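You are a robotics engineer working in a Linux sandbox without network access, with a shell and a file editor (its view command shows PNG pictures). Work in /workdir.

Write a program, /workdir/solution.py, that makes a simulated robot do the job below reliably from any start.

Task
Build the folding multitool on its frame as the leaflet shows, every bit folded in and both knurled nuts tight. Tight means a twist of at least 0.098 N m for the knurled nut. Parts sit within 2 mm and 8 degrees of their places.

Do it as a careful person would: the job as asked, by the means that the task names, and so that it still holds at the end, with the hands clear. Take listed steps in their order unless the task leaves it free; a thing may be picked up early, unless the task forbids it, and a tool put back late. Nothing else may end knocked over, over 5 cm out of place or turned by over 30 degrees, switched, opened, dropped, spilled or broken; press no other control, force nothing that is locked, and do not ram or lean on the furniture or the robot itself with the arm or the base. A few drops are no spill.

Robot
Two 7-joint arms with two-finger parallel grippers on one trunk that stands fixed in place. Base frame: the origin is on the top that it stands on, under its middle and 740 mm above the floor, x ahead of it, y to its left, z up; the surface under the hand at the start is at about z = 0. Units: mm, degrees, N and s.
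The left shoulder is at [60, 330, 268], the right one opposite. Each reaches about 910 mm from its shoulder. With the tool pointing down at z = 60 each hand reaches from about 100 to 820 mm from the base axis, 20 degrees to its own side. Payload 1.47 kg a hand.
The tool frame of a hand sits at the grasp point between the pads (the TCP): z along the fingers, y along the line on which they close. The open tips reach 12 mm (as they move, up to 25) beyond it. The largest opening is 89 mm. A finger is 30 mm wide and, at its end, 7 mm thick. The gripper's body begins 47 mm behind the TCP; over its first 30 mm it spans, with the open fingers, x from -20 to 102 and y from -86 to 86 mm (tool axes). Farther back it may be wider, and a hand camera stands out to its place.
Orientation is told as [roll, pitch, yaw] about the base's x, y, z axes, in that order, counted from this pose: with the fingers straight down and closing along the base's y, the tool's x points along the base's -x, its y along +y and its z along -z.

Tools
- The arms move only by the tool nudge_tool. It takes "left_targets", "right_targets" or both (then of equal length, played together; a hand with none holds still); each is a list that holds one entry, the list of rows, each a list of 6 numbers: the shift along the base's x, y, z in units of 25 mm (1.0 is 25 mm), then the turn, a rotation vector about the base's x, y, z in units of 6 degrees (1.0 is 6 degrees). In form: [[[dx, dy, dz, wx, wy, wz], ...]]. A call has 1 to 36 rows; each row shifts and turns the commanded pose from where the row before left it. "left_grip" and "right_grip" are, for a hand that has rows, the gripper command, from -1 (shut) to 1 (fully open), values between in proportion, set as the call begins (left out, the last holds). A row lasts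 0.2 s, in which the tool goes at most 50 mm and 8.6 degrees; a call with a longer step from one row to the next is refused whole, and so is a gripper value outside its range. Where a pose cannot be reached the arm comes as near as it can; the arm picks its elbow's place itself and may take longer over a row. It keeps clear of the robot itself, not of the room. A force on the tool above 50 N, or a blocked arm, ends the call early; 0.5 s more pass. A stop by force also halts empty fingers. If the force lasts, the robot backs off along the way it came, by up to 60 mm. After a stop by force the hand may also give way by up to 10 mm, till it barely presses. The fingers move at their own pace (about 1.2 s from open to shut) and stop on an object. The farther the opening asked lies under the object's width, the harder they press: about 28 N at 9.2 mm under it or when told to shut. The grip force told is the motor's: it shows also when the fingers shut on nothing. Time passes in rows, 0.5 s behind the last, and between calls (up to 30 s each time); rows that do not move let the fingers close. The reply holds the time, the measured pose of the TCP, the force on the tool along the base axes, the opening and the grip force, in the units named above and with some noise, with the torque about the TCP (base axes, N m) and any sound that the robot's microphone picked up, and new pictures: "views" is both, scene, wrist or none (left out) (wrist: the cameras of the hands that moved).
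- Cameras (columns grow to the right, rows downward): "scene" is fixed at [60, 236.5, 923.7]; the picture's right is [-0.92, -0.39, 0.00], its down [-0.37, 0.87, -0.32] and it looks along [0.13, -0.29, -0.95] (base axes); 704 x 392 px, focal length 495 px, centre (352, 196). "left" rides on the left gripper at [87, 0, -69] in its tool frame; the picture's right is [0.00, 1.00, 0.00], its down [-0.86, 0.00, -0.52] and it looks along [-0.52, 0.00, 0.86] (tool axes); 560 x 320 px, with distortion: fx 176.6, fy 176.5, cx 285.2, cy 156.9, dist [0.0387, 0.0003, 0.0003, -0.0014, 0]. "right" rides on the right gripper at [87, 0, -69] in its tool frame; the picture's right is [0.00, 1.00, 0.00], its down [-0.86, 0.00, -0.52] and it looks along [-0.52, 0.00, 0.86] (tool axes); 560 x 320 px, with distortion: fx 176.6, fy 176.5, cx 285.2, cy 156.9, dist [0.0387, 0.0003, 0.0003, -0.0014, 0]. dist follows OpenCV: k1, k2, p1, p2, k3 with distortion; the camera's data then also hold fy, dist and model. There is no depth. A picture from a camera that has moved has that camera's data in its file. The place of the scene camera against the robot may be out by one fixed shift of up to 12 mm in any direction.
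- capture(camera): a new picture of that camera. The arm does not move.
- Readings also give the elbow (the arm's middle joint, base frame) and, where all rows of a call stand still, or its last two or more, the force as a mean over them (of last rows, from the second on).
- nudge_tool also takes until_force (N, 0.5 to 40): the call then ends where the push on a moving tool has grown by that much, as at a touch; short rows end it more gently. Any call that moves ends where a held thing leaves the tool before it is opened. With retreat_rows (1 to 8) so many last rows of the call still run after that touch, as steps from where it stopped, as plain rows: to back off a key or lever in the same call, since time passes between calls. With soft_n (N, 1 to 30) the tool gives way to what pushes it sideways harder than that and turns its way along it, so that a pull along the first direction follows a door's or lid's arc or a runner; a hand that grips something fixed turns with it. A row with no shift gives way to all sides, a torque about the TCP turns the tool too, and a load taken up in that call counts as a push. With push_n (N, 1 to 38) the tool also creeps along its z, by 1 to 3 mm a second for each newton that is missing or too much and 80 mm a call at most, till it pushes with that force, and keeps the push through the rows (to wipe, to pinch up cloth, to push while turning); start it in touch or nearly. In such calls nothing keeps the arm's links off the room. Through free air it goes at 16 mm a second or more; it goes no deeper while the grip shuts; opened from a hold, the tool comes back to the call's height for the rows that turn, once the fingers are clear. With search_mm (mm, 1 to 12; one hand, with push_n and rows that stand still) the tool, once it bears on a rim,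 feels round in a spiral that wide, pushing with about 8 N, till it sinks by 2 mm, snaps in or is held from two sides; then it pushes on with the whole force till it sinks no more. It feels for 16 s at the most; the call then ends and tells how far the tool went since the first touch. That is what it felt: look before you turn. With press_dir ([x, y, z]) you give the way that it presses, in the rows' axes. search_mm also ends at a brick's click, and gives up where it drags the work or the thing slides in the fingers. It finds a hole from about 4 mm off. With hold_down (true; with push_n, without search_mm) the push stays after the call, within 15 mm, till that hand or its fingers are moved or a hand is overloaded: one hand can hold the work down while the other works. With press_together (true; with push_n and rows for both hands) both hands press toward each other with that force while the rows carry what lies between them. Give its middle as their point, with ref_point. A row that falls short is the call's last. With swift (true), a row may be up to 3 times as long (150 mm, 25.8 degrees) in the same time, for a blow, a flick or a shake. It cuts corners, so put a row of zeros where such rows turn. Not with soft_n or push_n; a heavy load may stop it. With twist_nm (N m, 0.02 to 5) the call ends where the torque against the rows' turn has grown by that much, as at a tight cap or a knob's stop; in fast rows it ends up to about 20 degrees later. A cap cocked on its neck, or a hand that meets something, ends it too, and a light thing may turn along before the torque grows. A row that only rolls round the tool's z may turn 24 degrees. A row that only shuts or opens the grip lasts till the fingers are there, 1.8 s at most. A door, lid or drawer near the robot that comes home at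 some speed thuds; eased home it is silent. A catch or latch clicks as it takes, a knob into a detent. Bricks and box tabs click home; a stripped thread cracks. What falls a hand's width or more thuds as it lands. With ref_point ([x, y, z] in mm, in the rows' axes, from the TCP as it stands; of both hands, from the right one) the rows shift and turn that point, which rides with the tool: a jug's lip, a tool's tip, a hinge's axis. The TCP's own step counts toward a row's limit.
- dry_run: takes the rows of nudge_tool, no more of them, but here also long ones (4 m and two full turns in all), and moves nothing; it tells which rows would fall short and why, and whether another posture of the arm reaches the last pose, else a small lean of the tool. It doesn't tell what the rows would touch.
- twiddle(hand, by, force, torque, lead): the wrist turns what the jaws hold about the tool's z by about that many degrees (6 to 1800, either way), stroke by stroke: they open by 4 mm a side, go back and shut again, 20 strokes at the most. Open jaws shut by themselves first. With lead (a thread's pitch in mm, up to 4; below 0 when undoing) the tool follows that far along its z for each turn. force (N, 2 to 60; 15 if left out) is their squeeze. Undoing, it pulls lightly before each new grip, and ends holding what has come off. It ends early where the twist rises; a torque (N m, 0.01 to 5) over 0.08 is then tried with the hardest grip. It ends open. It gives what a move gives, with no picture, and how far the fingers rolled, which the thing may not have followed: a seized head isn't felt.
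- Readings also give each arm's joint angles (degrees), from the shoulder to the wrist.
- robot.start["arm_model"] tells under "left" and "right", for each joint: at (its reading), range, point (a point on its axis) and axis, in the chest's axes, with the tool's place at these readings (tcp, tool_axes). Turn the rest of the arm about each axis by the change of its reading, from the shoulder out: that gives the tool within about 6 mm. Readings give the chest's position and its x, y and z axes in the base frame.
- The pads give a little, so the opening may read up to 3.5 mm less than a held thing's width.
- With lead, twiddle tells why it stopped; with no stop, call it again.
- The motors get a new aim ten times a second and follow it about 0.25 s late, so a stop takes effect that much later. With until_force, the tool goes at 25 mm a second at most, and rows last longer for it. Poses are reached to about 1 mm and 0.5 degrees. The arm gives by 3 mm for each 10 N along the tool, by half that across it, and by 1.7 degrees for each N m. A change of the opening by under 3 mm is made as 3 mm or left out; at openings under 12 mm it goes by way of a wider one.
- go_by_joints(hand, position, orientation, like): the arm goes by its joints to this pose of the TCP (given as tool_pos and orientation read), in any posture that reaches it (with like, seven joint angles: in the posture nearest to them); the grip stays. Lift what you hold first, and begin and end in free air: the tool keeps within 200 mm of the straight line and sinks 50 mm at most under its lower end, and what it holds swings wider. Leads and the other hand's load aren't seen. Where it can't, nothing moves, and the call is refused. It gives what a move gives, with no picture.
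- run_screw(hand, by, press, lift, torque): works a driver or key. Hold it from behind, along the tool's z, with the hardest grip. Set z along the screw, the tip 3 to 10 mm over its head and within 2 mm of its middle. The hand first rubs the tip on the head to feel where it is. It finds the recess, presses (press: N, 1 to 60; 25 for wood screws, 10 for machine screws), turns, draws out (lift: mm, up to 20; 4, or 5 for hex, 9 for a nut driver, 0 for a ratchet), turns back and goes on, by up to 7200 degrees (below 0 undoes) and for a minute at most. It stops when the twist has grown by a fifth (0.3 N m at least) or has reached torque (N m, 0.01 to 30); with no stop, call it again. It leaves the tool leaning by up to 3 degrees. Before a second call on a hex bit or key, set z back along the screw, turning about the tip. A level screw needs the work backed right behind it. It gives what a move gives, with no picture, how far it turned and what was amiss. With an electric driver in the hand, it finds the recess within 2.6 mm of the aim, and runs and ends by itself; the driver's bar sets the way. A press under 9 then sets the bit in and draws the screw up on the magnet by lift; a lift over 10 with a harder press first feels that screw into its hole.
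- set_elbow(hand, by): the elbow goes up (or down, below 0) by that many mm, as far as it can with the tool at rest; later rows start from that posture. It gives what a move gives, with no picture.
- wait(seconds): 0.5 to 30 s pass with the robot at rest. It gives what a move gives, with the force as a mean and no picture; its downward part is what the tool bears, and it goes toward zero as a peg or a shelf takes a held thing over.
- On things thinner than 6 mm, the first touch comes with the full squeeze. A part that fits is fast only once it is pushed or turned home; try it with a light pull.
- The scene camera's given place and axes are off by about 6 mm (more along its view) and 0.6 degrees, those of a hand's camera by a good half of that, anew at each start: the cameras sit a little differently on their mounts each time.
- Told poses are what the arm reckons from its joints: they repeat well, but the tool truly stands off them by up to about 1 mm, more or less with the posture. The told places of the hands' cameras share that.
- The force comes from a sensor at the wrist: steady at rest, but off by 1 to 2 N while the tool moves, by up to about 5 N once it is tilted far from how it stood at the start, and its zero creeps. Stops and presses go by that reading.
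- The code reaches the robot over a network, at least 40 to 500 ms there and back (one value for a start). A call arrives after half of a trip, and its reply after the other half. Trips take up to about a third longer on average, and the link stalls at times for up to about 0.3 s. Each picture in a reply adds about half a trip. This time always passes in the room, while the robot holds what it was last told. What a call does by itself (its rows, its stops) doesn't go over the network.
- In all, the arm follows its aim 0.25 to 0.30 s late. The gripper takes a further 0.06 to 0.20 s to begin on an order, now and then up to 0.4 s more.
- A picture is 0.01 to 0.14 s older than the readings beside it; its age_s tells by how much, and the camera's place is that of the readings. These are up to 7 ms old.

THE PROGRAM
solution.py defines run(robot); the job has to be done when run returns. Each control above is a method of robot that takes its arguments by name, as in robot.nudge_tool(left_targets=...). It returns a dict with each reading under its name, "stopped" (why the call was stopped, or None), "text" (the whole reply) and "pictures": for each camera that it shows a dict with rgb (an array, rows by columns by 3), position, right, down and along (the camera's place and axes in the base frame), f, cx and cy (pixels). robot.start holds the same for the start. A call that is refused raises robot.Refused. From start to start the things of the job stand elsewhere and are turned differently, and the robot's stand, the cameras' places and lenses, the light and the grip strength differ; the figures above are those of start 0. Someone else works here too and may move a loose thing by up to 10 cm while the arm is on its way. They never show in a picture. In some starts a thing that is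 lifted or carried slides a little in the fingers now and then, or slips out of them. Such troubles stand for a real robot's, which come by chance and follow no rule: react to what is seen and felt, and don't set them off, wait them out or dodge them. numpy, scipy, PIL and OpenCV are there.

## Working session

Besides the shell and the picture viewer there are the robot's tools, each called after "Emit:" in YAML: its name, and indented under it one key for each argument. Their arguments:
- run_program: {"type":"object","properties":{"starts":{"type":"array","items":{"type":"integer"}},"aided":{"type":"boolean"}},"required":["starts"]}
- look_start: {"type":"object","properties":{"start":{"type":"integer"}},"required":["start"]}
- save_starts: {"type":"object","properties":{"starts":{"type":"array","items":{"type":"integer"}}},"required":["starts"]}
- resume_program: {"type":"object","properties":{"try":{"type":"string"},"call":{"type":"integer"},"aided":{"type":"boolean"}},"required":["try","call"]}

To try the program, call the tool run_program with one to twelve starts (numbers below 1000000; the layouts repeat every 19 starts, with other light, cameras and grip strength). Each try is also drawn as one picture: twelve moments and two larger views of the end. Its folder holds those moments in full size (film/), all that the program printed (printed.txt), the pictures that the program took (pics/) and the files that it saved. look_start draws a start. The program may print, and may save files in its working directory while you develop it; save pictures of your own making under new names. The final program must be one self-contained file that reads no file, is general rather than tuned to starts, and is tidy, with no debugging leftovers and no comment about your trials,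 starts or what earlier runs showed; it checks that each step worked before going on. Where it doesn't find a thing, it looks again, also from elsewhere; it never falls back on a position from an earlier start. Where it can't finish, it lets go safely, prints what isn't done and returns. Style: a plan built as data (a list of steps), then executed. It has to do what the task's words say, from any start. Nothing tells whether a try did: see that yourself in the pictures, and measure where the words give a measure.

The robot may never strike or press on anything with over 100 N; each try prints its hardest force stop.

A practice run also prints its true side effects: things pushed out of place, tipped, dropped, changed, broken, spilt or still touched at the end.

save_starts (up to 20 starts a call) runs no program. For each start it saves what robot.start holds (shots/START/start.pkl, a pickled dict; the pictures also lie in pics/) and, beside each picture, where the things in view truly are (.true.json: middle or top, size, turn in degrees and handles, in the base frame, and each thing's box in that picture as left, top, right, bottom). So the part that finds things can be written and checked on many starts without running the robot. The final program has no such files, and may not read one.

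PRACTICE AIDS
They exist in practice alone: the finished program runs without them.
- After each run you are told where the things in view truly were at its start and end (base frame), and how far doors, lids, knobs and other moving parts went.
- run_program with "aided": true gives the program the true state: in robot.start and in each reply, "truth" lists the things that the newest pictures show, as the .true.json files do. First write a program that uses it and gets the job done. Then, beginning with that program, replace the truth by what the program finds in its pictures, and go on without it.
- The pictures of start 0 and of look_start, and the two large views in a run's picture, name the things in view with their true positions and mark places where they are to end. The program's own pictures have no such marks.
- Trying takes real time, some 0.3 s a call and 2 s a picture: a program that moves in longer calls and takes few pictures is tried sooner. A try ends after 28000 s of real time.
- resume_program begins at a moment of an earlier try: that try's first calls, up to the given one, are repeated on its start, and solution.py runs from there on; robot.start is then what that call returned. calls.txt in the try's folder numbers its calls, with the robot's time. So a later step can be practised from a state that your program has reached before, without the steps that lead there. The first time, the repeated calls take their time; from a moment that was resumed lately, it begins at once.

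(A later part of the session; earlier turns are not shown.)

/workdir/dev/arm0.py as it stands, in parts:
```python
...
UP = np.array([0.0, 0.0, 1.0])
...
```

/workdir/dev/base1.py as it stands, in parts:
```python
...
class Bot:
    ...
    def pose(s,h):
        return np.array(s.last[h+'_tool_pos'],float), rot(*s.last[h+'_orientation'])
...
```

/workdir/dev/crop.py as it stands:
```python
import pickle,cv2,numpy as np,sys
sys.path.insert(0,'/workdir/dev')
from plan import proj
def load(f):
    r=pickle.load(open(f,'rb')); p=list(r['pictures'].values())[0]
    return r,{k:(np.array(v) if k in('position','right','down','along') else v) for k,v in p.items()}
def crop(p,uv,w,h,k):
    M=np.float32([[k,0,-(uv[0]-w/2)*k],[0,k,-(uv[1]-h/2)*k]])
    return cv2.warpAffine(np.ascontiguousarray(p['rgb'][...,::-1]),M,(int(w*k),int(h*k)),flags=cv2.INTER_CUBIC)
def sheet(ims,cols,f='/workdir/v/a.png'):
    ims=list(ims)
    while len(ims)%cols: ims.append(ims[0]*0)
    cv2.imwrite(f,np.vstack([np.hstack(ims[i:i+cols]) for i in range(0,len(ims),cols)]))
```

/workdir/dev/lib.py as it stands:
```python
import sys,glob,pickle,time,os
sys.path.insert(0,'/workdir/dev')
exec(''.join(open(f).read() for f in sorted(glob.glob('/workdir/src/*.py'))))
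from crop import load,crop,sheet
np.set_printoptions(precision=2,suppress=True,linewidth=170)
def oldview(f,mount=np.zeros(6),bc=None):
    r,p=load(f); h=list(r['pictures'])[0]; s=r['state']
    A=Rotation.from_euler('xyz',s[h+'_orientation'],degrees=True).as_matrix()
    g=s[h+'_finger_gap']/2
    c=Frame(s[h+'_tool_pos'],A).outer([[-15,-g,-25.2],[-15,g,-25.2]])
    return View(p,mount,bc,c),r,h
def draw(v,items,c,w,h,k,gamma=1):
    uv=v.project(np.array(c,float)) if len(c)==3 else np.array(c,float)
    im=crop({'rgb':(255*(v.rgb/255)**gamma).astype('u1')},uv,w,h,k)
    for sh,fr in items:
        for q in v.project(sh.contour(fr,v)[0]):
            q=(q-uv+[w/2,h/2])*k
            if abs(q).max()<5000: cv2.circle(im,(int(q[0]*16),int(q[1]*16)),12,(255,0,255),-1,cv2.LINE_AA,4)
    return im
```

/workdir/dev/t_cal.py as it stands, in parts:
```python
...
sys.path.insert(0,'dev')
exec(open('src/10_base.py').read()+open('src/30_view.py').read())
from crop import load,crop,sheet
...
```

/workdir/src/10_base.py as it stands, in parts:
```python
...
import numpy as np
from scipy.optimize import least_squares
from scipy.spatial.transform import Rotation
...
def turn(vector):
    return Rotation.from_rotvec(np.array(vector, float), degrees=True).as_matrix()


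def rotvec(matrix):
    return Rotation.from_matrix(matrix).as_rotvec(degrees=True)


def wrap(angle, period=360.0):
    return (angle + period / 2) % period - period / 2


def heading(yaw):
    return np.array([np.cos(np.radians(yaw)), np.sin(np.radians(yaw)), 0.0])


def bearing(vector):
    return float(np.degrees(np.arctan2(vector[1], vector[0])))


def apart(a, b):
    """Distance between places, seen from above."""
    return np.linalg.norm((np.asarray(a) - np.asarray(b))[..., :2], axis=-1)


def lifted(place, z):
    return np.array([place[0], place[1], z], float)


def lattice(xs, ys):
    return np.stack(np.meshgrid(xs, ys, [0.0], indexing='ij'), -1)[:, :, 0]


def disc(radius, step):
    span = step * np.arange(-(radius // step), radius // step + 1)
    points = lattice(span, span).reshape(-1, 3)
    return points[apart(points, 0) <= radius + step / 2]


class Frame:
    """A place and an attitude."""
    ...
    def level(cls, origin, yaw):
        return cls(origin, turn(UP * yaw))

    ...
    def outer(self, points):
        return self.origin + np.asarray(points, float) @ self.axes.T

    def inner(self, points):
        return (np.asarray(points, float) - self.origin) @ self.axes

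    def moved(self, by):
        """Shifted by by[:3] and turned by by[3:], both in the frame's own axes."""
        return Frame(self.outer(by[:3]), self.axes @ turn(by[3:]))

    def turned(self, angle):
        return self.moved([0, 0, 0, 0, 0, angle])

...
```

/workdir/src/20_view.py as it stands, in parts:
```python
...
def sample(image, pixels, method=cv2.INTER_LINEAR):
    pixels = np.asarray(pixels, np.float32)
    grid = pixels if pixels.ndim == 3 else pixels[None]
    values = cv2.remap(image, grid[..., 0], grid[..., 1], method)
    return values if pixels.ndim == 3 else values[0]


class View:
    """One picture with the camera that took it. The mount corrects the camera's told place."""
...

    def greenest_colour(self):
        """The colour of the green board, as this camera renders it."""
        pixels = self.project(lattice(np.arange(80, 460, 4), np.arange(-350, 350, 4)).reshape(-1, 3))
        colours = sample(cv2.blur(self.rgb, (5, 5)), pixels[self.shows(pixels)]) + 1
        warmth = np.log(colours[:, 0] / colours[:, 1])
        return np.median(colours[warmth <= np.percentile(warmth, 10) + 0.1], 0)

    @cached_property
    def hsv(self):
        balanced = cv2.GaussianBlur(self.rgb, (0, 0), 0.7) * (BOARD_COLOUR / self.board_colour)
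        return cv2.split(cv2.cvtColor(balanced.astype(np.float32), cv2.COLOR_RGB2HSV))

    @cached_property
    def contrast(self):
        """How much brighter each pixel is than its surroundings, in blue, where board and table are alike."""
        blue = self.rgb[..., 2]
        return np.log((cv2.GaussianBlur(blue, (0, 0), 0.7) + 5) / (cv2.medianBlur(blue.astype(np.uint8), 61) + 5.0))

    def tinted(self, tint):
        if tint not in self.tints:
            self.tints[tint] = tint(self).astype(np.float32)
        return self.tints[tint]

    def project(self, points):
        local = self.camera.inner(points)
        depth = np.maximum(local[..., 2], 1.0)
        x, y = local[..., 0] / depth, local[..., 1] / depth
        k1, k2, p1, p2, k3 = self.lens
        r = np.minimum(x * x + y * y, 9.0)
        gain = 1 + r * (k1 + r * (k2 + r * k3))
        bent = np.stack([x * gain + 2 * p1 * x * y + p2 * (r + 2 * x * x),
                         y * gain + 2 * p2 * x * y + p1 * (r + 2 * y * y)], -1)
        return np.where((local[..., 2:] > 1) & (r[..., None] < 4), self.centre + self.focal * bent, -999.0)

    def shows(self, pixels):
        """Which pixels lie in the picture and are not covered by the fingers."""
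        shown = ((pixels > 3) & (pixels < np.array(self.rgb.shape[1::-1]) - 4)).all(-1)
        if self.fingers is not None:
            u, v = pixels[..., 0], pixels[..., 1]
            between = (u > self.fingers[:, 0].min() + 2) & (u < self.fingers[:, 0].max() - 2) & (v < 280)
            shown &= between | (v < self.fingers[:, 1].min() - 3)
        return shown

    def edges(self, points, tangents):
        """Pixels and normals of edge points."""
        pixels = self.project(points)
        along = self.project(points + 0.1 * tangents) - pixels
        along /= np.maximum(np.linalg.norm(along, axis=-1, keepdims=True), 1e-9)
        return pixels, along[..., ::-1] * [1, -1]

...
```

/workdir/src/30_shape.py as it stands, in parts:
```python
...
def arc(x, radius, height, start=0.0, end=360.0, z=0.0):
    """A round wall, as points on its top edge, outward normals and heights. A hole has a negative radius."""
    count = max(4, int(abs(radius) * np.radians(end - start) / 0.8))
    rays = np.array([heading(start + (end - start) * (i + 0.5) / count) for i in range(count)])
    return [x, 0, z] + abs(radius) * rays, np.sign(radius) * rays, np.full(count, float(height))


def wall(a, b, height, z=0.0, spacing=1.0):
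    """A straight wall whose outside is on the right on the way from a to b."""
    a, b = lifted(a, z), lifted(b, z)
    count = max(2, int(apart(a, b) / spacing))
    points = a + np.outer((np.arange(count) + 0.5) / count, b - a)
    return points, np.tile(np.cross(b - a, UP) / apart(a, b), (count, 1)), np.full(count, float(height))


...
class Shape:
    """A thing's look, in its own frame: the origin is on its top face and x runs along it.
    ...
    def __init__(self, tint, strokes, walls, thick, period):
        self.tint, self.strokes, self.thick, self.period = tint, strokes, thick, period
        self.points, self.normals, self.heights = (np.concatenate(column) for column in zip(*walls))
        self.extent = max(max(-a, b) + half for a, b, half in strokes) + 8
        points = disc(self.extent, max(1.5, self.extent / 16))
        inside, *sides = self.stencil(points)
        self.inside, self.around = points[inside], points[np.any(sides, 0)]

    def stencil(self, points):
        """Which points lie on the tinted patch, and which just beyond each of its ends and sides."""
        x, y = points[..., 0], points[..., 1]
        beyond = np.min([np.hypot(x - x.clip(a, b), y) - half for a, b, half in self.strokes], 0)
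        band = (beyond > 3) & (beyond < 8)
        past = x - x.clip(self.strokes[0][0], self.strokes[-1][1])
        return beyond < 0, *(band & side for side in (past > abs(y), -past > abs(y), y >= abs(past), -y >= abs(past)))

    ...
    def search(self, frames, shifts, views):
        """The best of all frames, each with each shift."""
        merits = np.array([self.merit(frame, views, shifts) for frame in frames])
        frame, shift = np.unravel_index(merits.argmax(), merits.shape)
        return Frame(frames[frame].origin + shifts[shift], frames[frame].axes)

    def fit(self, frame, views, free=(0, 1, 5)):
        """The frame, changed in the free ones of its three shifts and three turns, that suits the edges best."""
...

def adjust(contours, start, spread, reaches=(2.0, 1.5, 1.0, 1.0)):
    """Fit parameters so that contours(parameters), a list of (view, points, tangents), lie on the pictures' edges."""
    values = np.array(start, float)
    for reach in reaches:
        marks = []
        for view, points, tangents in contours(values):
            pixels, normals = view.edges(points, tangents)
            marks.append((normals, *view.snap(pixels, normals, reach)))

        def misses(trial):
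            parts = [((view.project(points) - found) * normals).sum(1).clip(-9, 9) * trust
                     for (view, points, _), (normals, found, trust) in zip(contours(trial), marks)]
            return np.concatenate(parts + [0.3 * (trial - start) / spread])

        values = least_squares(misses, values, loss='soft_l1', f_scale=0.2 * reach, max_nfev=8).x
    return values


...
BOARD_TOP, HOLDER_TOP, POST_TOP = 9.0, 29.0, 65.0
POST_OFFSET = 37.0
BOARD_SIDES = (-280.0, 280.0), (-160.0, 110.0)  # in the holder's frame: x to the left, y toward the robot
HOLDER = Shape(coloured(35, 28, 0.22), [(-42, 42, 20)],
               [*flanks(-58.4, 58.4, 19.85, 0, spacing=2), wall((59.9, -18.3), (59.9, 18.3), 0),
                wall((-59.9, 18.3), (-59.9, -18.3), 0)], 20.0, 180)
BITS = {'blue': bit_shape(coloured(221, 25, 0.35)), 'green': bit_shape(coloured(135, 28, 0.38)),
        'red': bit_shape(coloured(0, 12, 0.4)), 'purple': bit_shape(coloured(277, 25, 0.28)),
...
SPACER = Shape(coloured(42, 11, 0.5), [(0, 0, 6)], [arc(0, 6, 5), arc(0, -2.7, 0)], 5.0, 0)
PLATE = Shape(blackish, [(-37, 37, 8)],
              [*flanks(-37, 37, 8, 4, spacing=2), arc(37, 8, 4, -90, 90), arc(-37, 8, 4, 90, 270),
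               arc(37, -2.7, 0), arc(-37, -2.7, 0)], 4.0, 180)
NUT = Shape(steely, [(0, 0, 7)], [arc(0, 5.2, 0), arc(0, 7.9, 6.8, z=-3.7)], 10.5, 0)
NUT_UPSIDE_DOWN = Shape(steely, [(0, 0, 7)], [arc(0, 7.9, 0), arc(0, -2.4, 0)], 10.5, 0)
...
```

View /workdir/v/a.png

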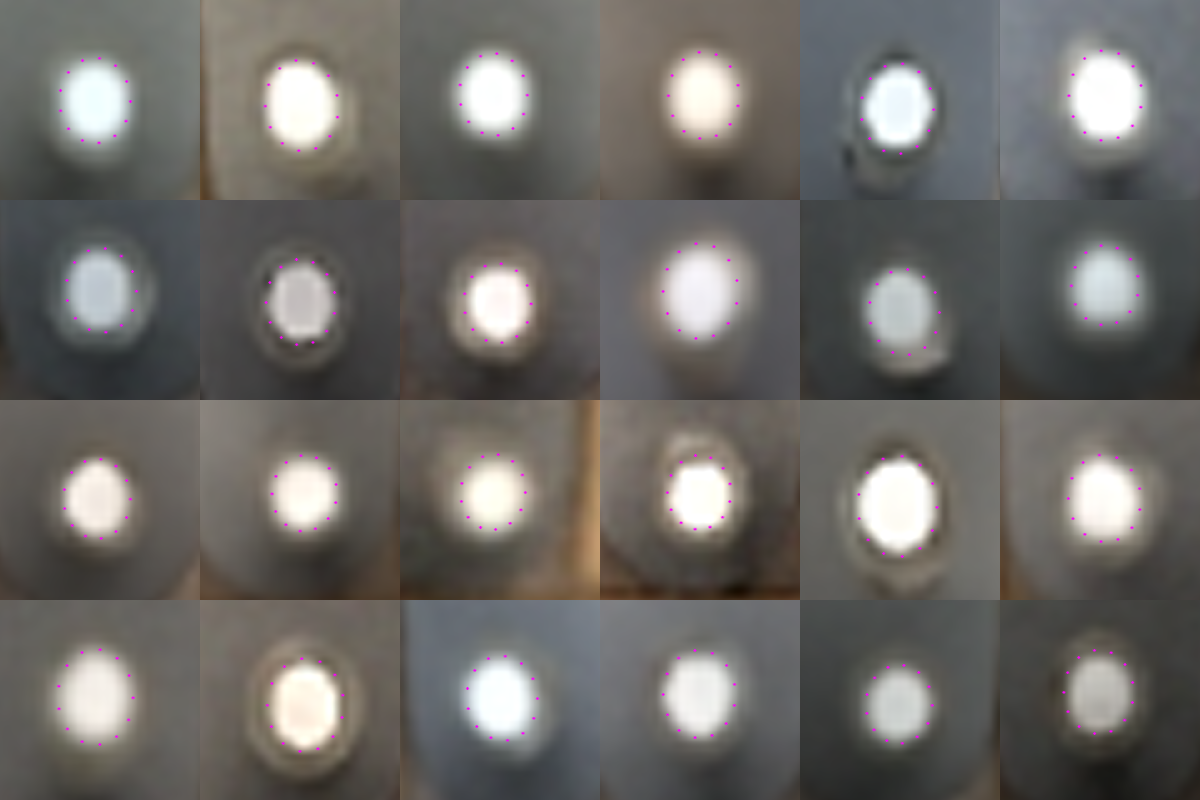

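```bash
cd /workdir; python3 - <<'E'
s=open('src/30_shape.py').read()
s=s.replace('''BITS = {''','''POST = Shape(steely, [(0, 0, 2)], [arc(0, 1.6, 0), arc(0, 2.5, 0, z=-0.9)], 36.0, 0)
BITS = {''')
open('src/30_shape.py','w').write(s)
E
cat > src/40_arm.py <<'E'


# ---------------------------------------------------------------- the hands

TIP = 25.2  # how far the shut finger tips reach beyond the TCP
CAMERA_OFFSET = 87.0
WIDE_OPEN = 89.0
CLEAR = 76.0  # finger tips and what they hold pass over the posts at this height
ARM_FEET = {'left': np.array([60.0, 330.0, 0.0]), 'right': np.array([60.0, -330.0, 0.0])}


class Trouble(Exception):
    """A step went wrong in a way that another try may mend."""


class Dropped(Trouble):
    """The held part has left the fingers."""


class Pose(Frame):
    """A hand's pose, at its finger tips: x points away from its camera, y is the closing line, z runs up the fingers.

    The spin is the yaw as the wrist has it, so it may lie beyond half a turn. The lean is a rotation vector.
    """

    def __init__(self, tip, spin, lean=(0.0, 0.0, 0.0)):
        self.spin, self.lean = float(spin), np.array(lean, float)
        super().__init__(tip, turn(lean) @ turn(UP * spin))

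    def shifted(self, by):
        return Pose(self.origin + by, self.spin, self.lean)

    def at_height(self, z):
        return self.shifted(UP * (z - self.origin[2]))

    def raised(self, z):
        return self.at_height(max(z, self.origin[2]))

    def toward(self, other, share):
        pairs = (self.origin, other.origin), (self.spin, other.spin), (self.lean, other.lean)
        return Pose(*(a + (b - a) * share for a, b in pairs))


def waypoints(poses, step, swing):
    way = list(poses[:1])
    for a, b in zip(poses, poses[1:]):
        angle = abs(b.spin - a.spin) + np.linalg.norm(b.lean - a.lean)
        count = int(np.ceil(max(np.linalg.norm(b.origin - a.origin) / step, angle / swing)))
        way += [a.toward(b, (i + 1) / count) for i in range(count)]
    return way


def rows_along(way):
    return [[*map(float, (b.outer(TIP * UP) - a.outer(TIP * UP)) / 25), *map(float, rotvec(b.axes @ a.axes.T) / 6)]
            for a, b in zip(way, way[1:])]


class Hand:
    def __init__(self, robot, name):
        self.robot, self.name, self.side = robot, name, 1 if name == 'left' else -1
        self.mount, self.board_colour = np.zeros(6), None
        self.load = None
        self.read(robot.start)

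    def spin_for(self, yaw, place, wrist=0.0):
        """The spin with this yaw at which the last joint comes nearest to the given angle."""
        near = bearing(place - ARM_FEET[self.name]) + self.side * (wrist + 170)
        return near + wrap(yaw - near)

    def read(self, reply):
        axes = Rotation.from_euler('xyz', reply[f'{self.name}_orientation'], degrees=True).as_matrix()
        hinge = np.cross(UP, axes[:, 2])
        size = np.linalg.norm(hinge)
        lean = hinge / max(size, 1e-9) * np.degrees(np.arctan2(size, axes[2, 2]))
        tcp = np.array(reply[f'{self.name}_tool_pos'], float)
        spin = self.spin_for(rotvec(turn(-lean) @ axes)[2], tcp + 250 * axes[:, 2], reply[f'{self.name}_joint angles'][6])
        self.pose = Pose(tcp - TIP * axes[:, 2], spin, lean)
        self.gap = reply[f'{self.name}_finger_gap']
        return reply.get('stopped')

    def nudge(self, rows, gap=None, **options):
        if gap is not None:
            options[f'{self.name}_grip'] = float(np.clip((gap + 0.6) / 45 - 1, -1, 1))
        stopped = self.read(self.robot.nudge_tool(**{f'{self.name}_targets': [rows]}, **options))
        if self.load and gap is None and self.gap < 2:
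            raise Dropped('the part slipped out of the fingers')
        return stopped

    def move(self, *poses, step=40.0, gap=None, touch=None):
        """Go through the poses. With touch (N), stop at a push that hard and tell whether there was one."""
        options = {} if touch is None else {'until_force': touch}
        way = waypoints([self.pose, *poses], step, 8.0)[1:]
        while way:
            part, way = way[:28], way[28:]
            rows = rows_along([self.pose, *waypoints([self.pose, part[0]], 45.0, 8.3)[1:], *part[1:]])
            stopped = self.nudge(rows + [[0.0] * 6] * (not way and touch is None), gap, **options)
            if stopped and touch is not None:
                return True
            if stopped:
                raise Trouble(f'the {self.name} arm was stopped: {stopped}')
            if np.linalg.norm(self.pose.origin - part[-1].origin) > (40 if way else 4):
                raise Trouble(f'the {self.name} arm fell short of its aim')
        return False

    def grip(self, gap):
        self.nudge([[0.0] * 6], gap)

    def reaches(self, *poses):
        rows = rows_along(waypoints([self.pose, *poses], 120.0, 45.0))
        return 'every row is in reach' in self.robot.dry_run(**{f'{self.name}_targets': [rows]})['text']

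    def look(self):
        picture = self.robot.capture(camera=self.name)['pictures'][self.name]
        corners = self.pose.outer([[-15, -self.gap / 2, 0], [-15, self.gap / 2, 0]])
        view = View(picture, self.mount, self.board_colour, corners)
        self.board_colour = view.board_colour
        return view

    def looking_at(self, place, yaw, z=CLEAR, back=0.0):
        """The pose with the camera straight above a place, or that far short of it."""
        tip = lifted(place, z) + (CAMERA_OFFSET - back) * heading(yaw)
        return Pose(tip, self.spin_for(yaw, tip))

    def raise_elbow(self):
        try:
            self.read(self.robot.set_elbow(hand=self.name, by=300))
        except self.robot.Refused:
            pass
E
cat > src/50_bench.py <<'E'


# ---------------------------------------------------------------- what stands where

class Kind:
    """A kind of part: its shapes (the right way up first), where the fingers may take it and how wide it is there
    (the proper place first), and the pegs (place, radius) that it rests on at first."""

    def __init__(self, name, shapes, holds, pegs, count=1):
        self.name, self.shapes, self.holds, self.pegs, self.count = name, shapes, holds, pegs, count
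        self.shape = shapes[0]


KINDS = {kind.name: kind for kind in [
    *(Kind(f'{colour} bit', [shape], [(0, 14), (23, 7), (38, 4)], [(0, 4.5), (45, 7)]) for colour, shape in BITS.items()),
    Kind('spacer', [SPACER], [(0, 12)], [(0, 4.5)], 5),
    Kind('plate', [PLATE], [(0, 16), (25, 16), (-25, 16), (40, 16), (-40, 16)], [(-37, 4.5), (37, 4.5)]),
    Kind('nut', [NUT, NUT_UPSIDE_DOWN], [(0, 16)], [], 2)]}


class Thing:
    """A part with its frame: in the room if it lies loose, in the hand if it is held."""

    def __init__(self, kind, frame, score=1.0, shape=None):
        self.kind, self.frame, self.score, self.shape = kind, frame, score, shape or kind.shape


def hand_hull(gap):
    """Outermost points of a hand: finger tips, finger links, the box on its back and its camera."""
    return np.array([[x, side * y, z] for side in (-1, 1) for xs, y, z in (
        ((-15, 15), gap / 2 + 7, 0), ((-15, 15), 55 + gap / 3, 68), ((57,), 30, 105), ((-108,), 15, 90)) for x in xs])


def finger_clearance(points, gap, width):
    """How far the nearest of the points (in the hand's frame) stays from the fingers as they shut from gap to width."""
    x, y, z = abs(points[:, 0]), abs(points[:, 1]), points[:, 2]
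    outside = gap / 2 + np.interp(z, [0, 8, 14, 38, 68], [7.5, 7.5, 12, 12, 52])
    return float(np.max([x - 15, y - outside, width / 2 - y, -5 * z], 0).min(initial=99))


class Bench:
    """The holder, the board under it, the leaflet behind the board, the loose parts and the empty pegs."""

    def __init__(self):
        self.holder = None
        self.loose = []
        self.pegs = np.zeros((0, 3))
        self.missing = {kind: kind.count for kind in KINDS.values()}

    def post(self, side):
        return self.holder.outer([side * POST_OFFSET, 0, POST_TOP - HOLDER_TOP])

    def ground(self, points):
        local = self.holder.inner(points)
        over_board = np.all([(low < local[..., i]) & (local[..., i] < high) for i, (low, high) in enumerate(BOARD_SIDES)], 0)
        return BOARD_TOP * over_board

    def room(self, points):
        """How far points are from the leaflet, which leans back behind the board, and from the side walls."""
        leaflet = self.holder.inner(points)[..., 1] - BOARD_SIDES[1][0] + 18 + 0.5 * points[..., 2]
        return np.minimum(leaflet, 630 - abs(points[..., 1]))

    def admits(self, pose, gap):
        return self.holder is None or self.room(pose.outer(hand_hull(gap))).min() > 0

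    def unhidden(self, view, kind):
        """A test of the places where a loose part could show: not behind the robot or the work, not on the leaflet."""
        eye = view.camera.origin

        def allowed(points):
            rays = points - eye
            free = self.room(points) > -8
            for foot, radius in ((np.zeros(3), 62), *((foot, 72) for foot in ARM_FEET.values())):
                share = ((foot - eye)[:2] * rays[..., :2]).sum(-1) / np.maximum(apart(rays, 0) ** 2, 1)
                free &= apart(eye + share.clip(0, 1)[..., None] * rays, foot) > radius
            for z in np.arange(HOLDER_TOP, POST_TOP + 6, 4):
                local = abs(self.holder.inner(eye + rays * (z - eye[2]) / rays[..., 2:]))
                if kind.name == 'plate':
                    free &= (local[..., 0] > 48) | (local[..., 1] > 11)
                elif kind.count > 1:
                    free &= apart(local, [POST_OFFSET, 0, 0]) > 10
            return free

        return allowed

    def spot(self, kind, view, centre, reach):
        return kind.shape.spot(view, centre, reach, self.unhidden(view, kind))

    def take_stock(self, views, kinds):
        """Note anew where the views suggest parts of these kinds."""
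        for kind in kinds:
            found = []
            for view in views:
                below = lifted(view.camera.origin, 15 if kind.name == 'nut' else 20)
                for score, frame in self.spot(kind, view, below, 1.5 * view.camera.origin[2]):
                    slant = apart(frame.origin, below) / view.camera.origin[2]
                    found.append(Thing(kind, frame, score * (1 - 0.15 * slant)))
            kept = []
            for thing in sorted(found, key=lambda thing: -thing.score):
                if all(apart(thing.frame.origin, other.frame.origin) > 26 for other in kept):
                    kept.append(thing)
            self.loose = [thing for thing in self.loose if thing.kind is not kind] + kept[:self.missing[kind] + 1]

    def likely(self, kind):
        """The loose things that are taken for parts of this kind."""
        things = sorted((thing for thing in self.loose if thing.kind is kind), key=lambda thing: -thing.score)
        return things[:self.missing[kind]]

    def measure(self, thing, views):
        """Find a thing's frame in a view from above and one from the side. Tells whether it is there."""
        above = views[0]
        spots = self.spot(thing.kind, above, thing.frame.origin, 30)
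        if not spots:
            return False
        rough = max(spots, key=lambda spot: spot[0] - apart(spot[1].origin, thing.frame.origin) / 80)[1]
        results = []
        for shape in thing.kind.shapes:
            turns = [angle + flip for angle in (-8, -4, 0, 4, 8) for flip in range(0, shape.period, 180)] or [0]
            frame = shape.search([rough.turned(angle) for angle in turns], disc(4, 0.8), [above])
            frame = shape.fit(frame, [above], (0, 1, 5) if shape.period else (0, 1))
            ray = above.camera.origin - frame.origin
            rises = np.outer(np.arange(shape.thick, 62) - frame.origin[2], ray / ray[2])
            pitches = range(-35, 36, 7) if shape.period else [0]
            frame = shape.search([frame.moved([0, 0, 0, 0, pitch, 0]) for pitch in pitches], rises, views)
            frame = shape.fit(frame, views, (0, 1, 2, 4, 5) if shape.period else (0, 1, 2))
            results.append((shape.merit(frame, views)[0], frame, shape))
        merit, frame, shape = max(results, key=lambda result: result[0])
        if merit > 0.3:
            thing.score, thing.frame, thing.shape = 1 + merit, frame, shape
        return merit > 0.3

    def remove(self, thing):
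        """A thing has been picked up; the pegs that it may have rested on stay."""
        self.loose.remove(thing)
        foot = thing.frame.outer([0, 0, -thing.shape.thick])
        if thing.frame.tilt < 5 and abs(foot[2] - BOARD_TOP - 12) < 3:
            for x, radius in thing.kind.pegs:
                rim = thing.frame.outer(arc(x, radius, 0, z=1 - thing.shape.thick)[0])
                self.pegs = np.concatenate([self.pegs, self.holder.inner(rim)])

    def obstacles(self, but=None):
        """Points on top of everything that stands on the table."""
        posts = [arc(side * POST_OFFSET, 8, 0, z=POST_TOP - HOLDER_TOP)[0] for side in (-1, 1)]
        (left, right), (far, near) = BOARD_SIDES
        corners = [(left, far), (right, far), (right, near), (left, near)]
        rim = [wall(a, b, 0, BOARD_TOP - HOLDER_TOP, 4)[0] for a, b in zip(corners, np.roll(corners, 1, 0))]
        things = [thing.frame.outer(thing.shape.points) for kind in KINDS.values() for thing in self.likely(kind) if thing is not but]
        return np.concatenate([self.holder.outer(np.concatenate([HOLDER.points, self.pegs, *posts, *rim])), *things])

    def free_place(self):
        """The frame of the roomiest place on the board near the holder."""
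        obstacles = self.obstacles()
        places = self.holder.outer(lattice(np.arange(-90, 91, 15), (-105, -90, -75, 60, 70)).reshape(-1, 3))
        body = lattice((-45, -20, 0, 20, 45), (0,)).reshape(-1, 3) @ self.holder.axes.T

        def merit(place):
            room = apart(obstacles[:, None], place + body).min()
            return min(room, 40) - apart(place, self.holder.outer([0, -90, 0])) / 50

        return Frame(lifted(max(places, key=merit), BOARD_TOP), self.holder.axes)
E
cat > dev/t_find.py <<'E'
from lib import *
cal=pickle.load(open('dev/cal2.pkl','rb'))
eyes=dict(blue=(45,245),green=(-10,145),red=(-65,245),purple=(100,145),orange=(-10,245))
sp=[(-17,-110),(-17,-155),(-65,-110),(-65,-155),(-65,-200)]
for d in sorted(glob.glob('runs/014_start*'))[int(sys.argv[1])::2]:
    b=Bench(); m,bc,o,yaw=cal[d,'right']; b.holder=Frame.level(o,yaw)
    views=[];nuts=set()
    for f in sorted(glob.glob(d+'/sv*.pkl')):
        h='left' if 'svL' in f else 'right'
        v,r,_=oldview(f,*cal[d,h][:2]); views.append(v)
        nuts|={tuple(t['centre'][:2]) for t in r['truth'] if 'nut' in t['name']}
    t=time.time(); b.take_stock(views,KINDS.values()); s=d[-2:]+' %.0fs'%(time.time()-t)
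    for k in KINDS.values():
        T=np.array(list(nuts)) if k.name=='nut' else o[:2]+np.array(sp if k.name=='spacer' else [(95,-160)] if k.name=='plate' else [eyes[k.name.split()[0]]])
        s+=' | '+k.name[:3]
        for th in b.loose:
            if th.kind is k:
                e=apart(T,th.frame.origin[:2]).min()
                s+=' %.2f'%th.score+('' if e<8 else '(%d)'%e if e<25 else '!%d,%d'%tuple(th.frame.origin[:2]))
    print(s,flush=True)
E
(python3 dev/t_find.py 0 > /tmp/a0 & python3 dev/t_find.py 1 > /tmp/a1; wait); cat /tmp/a0 /tmp/a1
```

```text
Still running in the background as job /tmp/bash_jobs.1000/aeb9d3cd1273 (pid 3168).
```

```bash
cd /workdir; cat /tmp/a0 /tmp/a1; ps aux | grep t_find | head; ls src
```

```text
19 157s | blu 0.94 | gre 0.72 | red 0.85 | pur 0.82 | ora 0.70 | spa 0.80 0.79 0.78 0.73 0.72 | pla 0.67 0.17!204,215 | nut 0.81 0.74 0.29!448,-211
23 158s | blu 0.91 | gre 0.80 | red 0.93 | pur 0.83 | ora 0.79 | spa 0.80 0.80 0.79 0.72 0.71 0.15!251,-373 | pla 0.80 0.14!256,175 | nut 0.88 0.70 0.42!-57,-455
26 180s | blu 0.95 | gre 0.76 | red 0.87 | pur 0.78 | ora 0.79 | spa 0.87 0.86 0.85 0.83 0.78 0.17!5,170 | pla 0.86 0.15!206,160 | nut 0.92 0.80 0.60!444,162
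29 191s | blu 0.87 | gre 0.79 | red 0.83 | pur 0.84 | ora 0.83 | spa 0.87 0.83 0.80 0.76 0.67 0.17!272,110 | pla 0.78 0.15!276,285 | nut 0.89 0.76 0.35!442,169
31 181s | blu 0.90 | gre 0.78 | red 0.83 | pur 0.85 | ora 0.78 | spa 0.87 0.82 0.81 0.79 0.72 | pla 0.84 0.15!204,155 | nut 0.88 0.75 0.26!447,-251
22 186s | blu 0.87 | gre 0.69 | red 0.83 | pur 0.89 | ora 0.83 | spa 0.84 0.83 0.79 0.79 0.76 0.18!71,-5 | pla 0.75 0.19!271,-124 | nut 0.82 0.55 0.29!441,263
25 160s | blu 0.90 | gre 0.77 | red 0.89 | pur 0.82 | ora 0.89 | spa 0.83 0.81 0.78 0.77 0.76 | pla 0.70 0.15!283,1 | nut 0.86 0.77 0.42!497,166
28 204s | blu 0.96 | gre 0.76 | red 0.88 | pur 0.83 | ora 0.79 | spa 0.85 0.83 0.82 0.79 0.76 | pla 0.83 0.19!359,-243 | nut 0.78 0.75 0.58!445,165
30 189s | blu 0.90 | gre 0.68 | red 0.85 | pur 0.81 | ora 0.78 | spa 0.79 0.79 0.79 0.70 0.70 | pla 0.74 0.17!201,215 | nut 0.81 0.81 0.31!188,210
34 216s | blu 0.88 | gre 0.82 | red 0.83 | pur 0.89 | ora 0.83 | spa 0.85 0.83 0.82 0.79 0.79 0.15!71,-9 | pla 0.74 0.16!203,265 | nut 0.95 0.87 0.52!447,-159
agent     3206  0.0  0.0   4320  2692 ?        S    23:44   0:00 grep t_find
10_base.py
20_view.py
30_shape.py
40_arm.py
50_bench.py
```

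```bash
cd /workdir; pkill -f t_find; python3 - <<'E'
s=open('src/30_shape.py').read()
a=s.index("    def spot(self"); b=s.index("def adjust(")
s=s[:a]+'''    @cached_property
    def templates(self):
        """The stencil on a grid, for every tenth degree of yaw: the yaws and weights (yaw, region, cell)."""
        near = self.cell * np.arange(-self.cells, self.cells + 1)
        yaws = np.arange(0, max(self.period, 1), 10)
        masks = np.float32([self.stencil(lattice(near, near).reshape(-1, 3) @ turn(UP * yaw)) for yaw in yaws])
        return yaws, masks / masks.sum(2, keepdims=True)

    def spot(self, view, centre, reach, allowed=None):
        """The places round the centre, at its height, where the tint has this shape: (score, frame), best first."""
        span = np.arange(-reach - self.extent, reach + self.extent, self.cell)
        grid = centre + lattice(span, span)
        pixels = view.project(grid)
        valid = view.shows(pixels)
        if allowed:
            valid[valid] = allowed(grid[valid])
        plan = sample(view.tinted(self.tint), pixels) * valid
        size = self.strokes[0][2] / self.cell
        blobs = cv2.GaussianBlur(plan, (0, 0), 0.7 * size) - cv2.GaussianBlur(plan, (0, 0), 1.8 * size)
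        blobs *= apart(grid, centre) < reach
        at = np.nonzero(blobs > max(0.03, np.sort(blobs, None)[-4000:][0]))
        yaws, weights = self.templates
        window = (2 * self.cells + 1,) * 2
        inside, around = (sliding_window_view(np.pad(image, self.cells), window)[at].reshape(-1, weights.shape[2])
                          for image in (plan, plan + np.float32(0.3) * ~valid))
        scores = inside @ weights[:, 0].T - np.max([around @ weights[:, side].T for side in range(1, 5)], 0)
        places, best, spots = grid[at], scores.max(1), []
        while len(spots) < 8 and best.max(initial=0) > 0.15:
            i = best.argmax()
            spots.append((float(best[i]), Frame.level(places[i], yaws[scores[i].argmax()])))
            best[apart(places, places[i]) < 11] = 0
        return spots


'''+s[b:]
s=s.replace('''        points = disc(self.extent, max(1.5, self.extent / 16))
''','''        self.cell = max(1.5, self.extent / 25)
        self.cells = int(self.extent / self.cell)
        points = disc(self.extent, 1.5 * self.cell)
''')
open('src/30_shape.py','w').write(s)
s=open('src/10_base.py').read()
s=s.replace("from scipy.optimize","from numpy.lib.stride_tricks import sliding_window_view\nfrom scipy.optimize")
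open('src/10_base.py','w').write(s)
s=open('src/50_bench.py').read()
s=s.replace("free = self.room(points) > -8","free = self.room(eye - rays * eye[2] / rays[..., 2:]) > -4")
s=s.replace("np.arange(HOLDER_TOP, POST_TOP + 6, 4)","np.arange(HOLDER_TOP, POST_TOP + 6, 8)")
open('src/50_bench.py','w').write(s)
E
export OMP_NUM_THREADS=1 OPENBLAS_NUM_THREADS=1; (timeout 400 python3 dev/t_find.py 0 > /tmp/a0 & timeout 400 python3 dev/t_find.py 1 > /tmp/a1; wait); cat /tmp/a0 /tmp/a1
```

```text
19 10s | blu 0.94 | gre 0.72 | red 0.85 | pur 0.82 | ora 0.70 | spa 0.80 0.79 0.78 0.73 0.72 | pla 0.67 0.19!361,-199 | nut 0.81 0.74 0.27!190,199
23 9s | blu 0.91 | gre 0.80 | red 0.93 | pur 0.83 | ora 0.79 | spa 0.80 0.80 0.79 0.72 0.71 0.15!251,-373 | pla 0.80 0.18!395,-180 | nut 0.88 0.70 0.42!-57,-455
26 8s | blu 0.95 | gre 0.76 | red 0.87 | pur 0.78 | ora 0.79 | spa 0.87 0.86 0.85 0.83 0.78 0.17!5,170 | pla 0.86 0.18!359,-243 | nut 0.92 0.80 0.25!162,-132
29 8s | blu 0.87 | gre 0.79 | red 0.83 | pur 0.84 | ora 0.83 | spa 0.87 0.83 0.80 0.76 0.67 0.17!272,110 | pla 0.78 0.17!365,-34 | nut 0.89 0.76 0.22!189,302
31 7s | blu 0.90 | gre 0.78 | red 0.83 | pur 0.85 | ora 0.78 | spa 0.87 0.82 0.81 0.79 0.72 | pla 0.84 0.16!366,-178 | nut 0.88 0.75 0.24!247,38
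35 7s | blu 0.89 | gre 0.78 | red 0.86 | pur 0.85 | ora 0.86 | spa 0.88 0.87 0.85 0.83 0.80 | pla 0.59 0.20!399,-160 | nut 0.78 0.71 0.22!358,245
22 9s | blu 0.87 | gre 0.69 | red 0.83 | pur 0.89 | ora 0.83 | spa 0.84 0.83 0.79 0.79 0.76 0.18!71,-5 | pla 0.75 0.19!271,-124 | nut 0.82 0.55 0.26!189,262
25 8s | blu 0.90 | gre 0.77 | red 0.89 | pur 0.82 | ora 0.89 | spa 0.83 0.81 0.78 0.77 0.76 | pla 0.70 0.16!396,-200 | nut 0.86 0.77 0.37!-53,-446
28 8s | blu 0.96 | gre 0.76 | red 0.88 | pur 0.83 | ora 0.79 | spa 0.85 0.83 0.82 0.79 0.76 | pla 0.83 0.19!359,-243 | nut 0.78 0.75 0.26!303,166
30 8s | blu 0.90 | gre 0.68 | red 0.85 | pur 0.81 | ora 0.78 | spa 0.79 0.79 0.79 0.70 0.70 | pla 0.74 0.17!201,215 | nut 0.81 0.81 0.31!188,210
34 8s | blu 0.88 | gre 0.82 | red 0.83 | pur 0.89 | ora 0.83 | spa 0.85 0.83 0.82 0.79 0.79 0.15!71,-9 | pla 0.74 0.16!203,265 | nut 0.95 0.87 0.31!246,159
36 8s | blu 0.96 | gre 0.74 | red 0.87 | pur 0.85 | ora 0.81 | spa 0.88 0.88 0.87 0.83 0.73 0.15!271,-333 | pla 0.84 0.17!352,-187 | nut 0.92 0.73(8) 0.22!306,160
```

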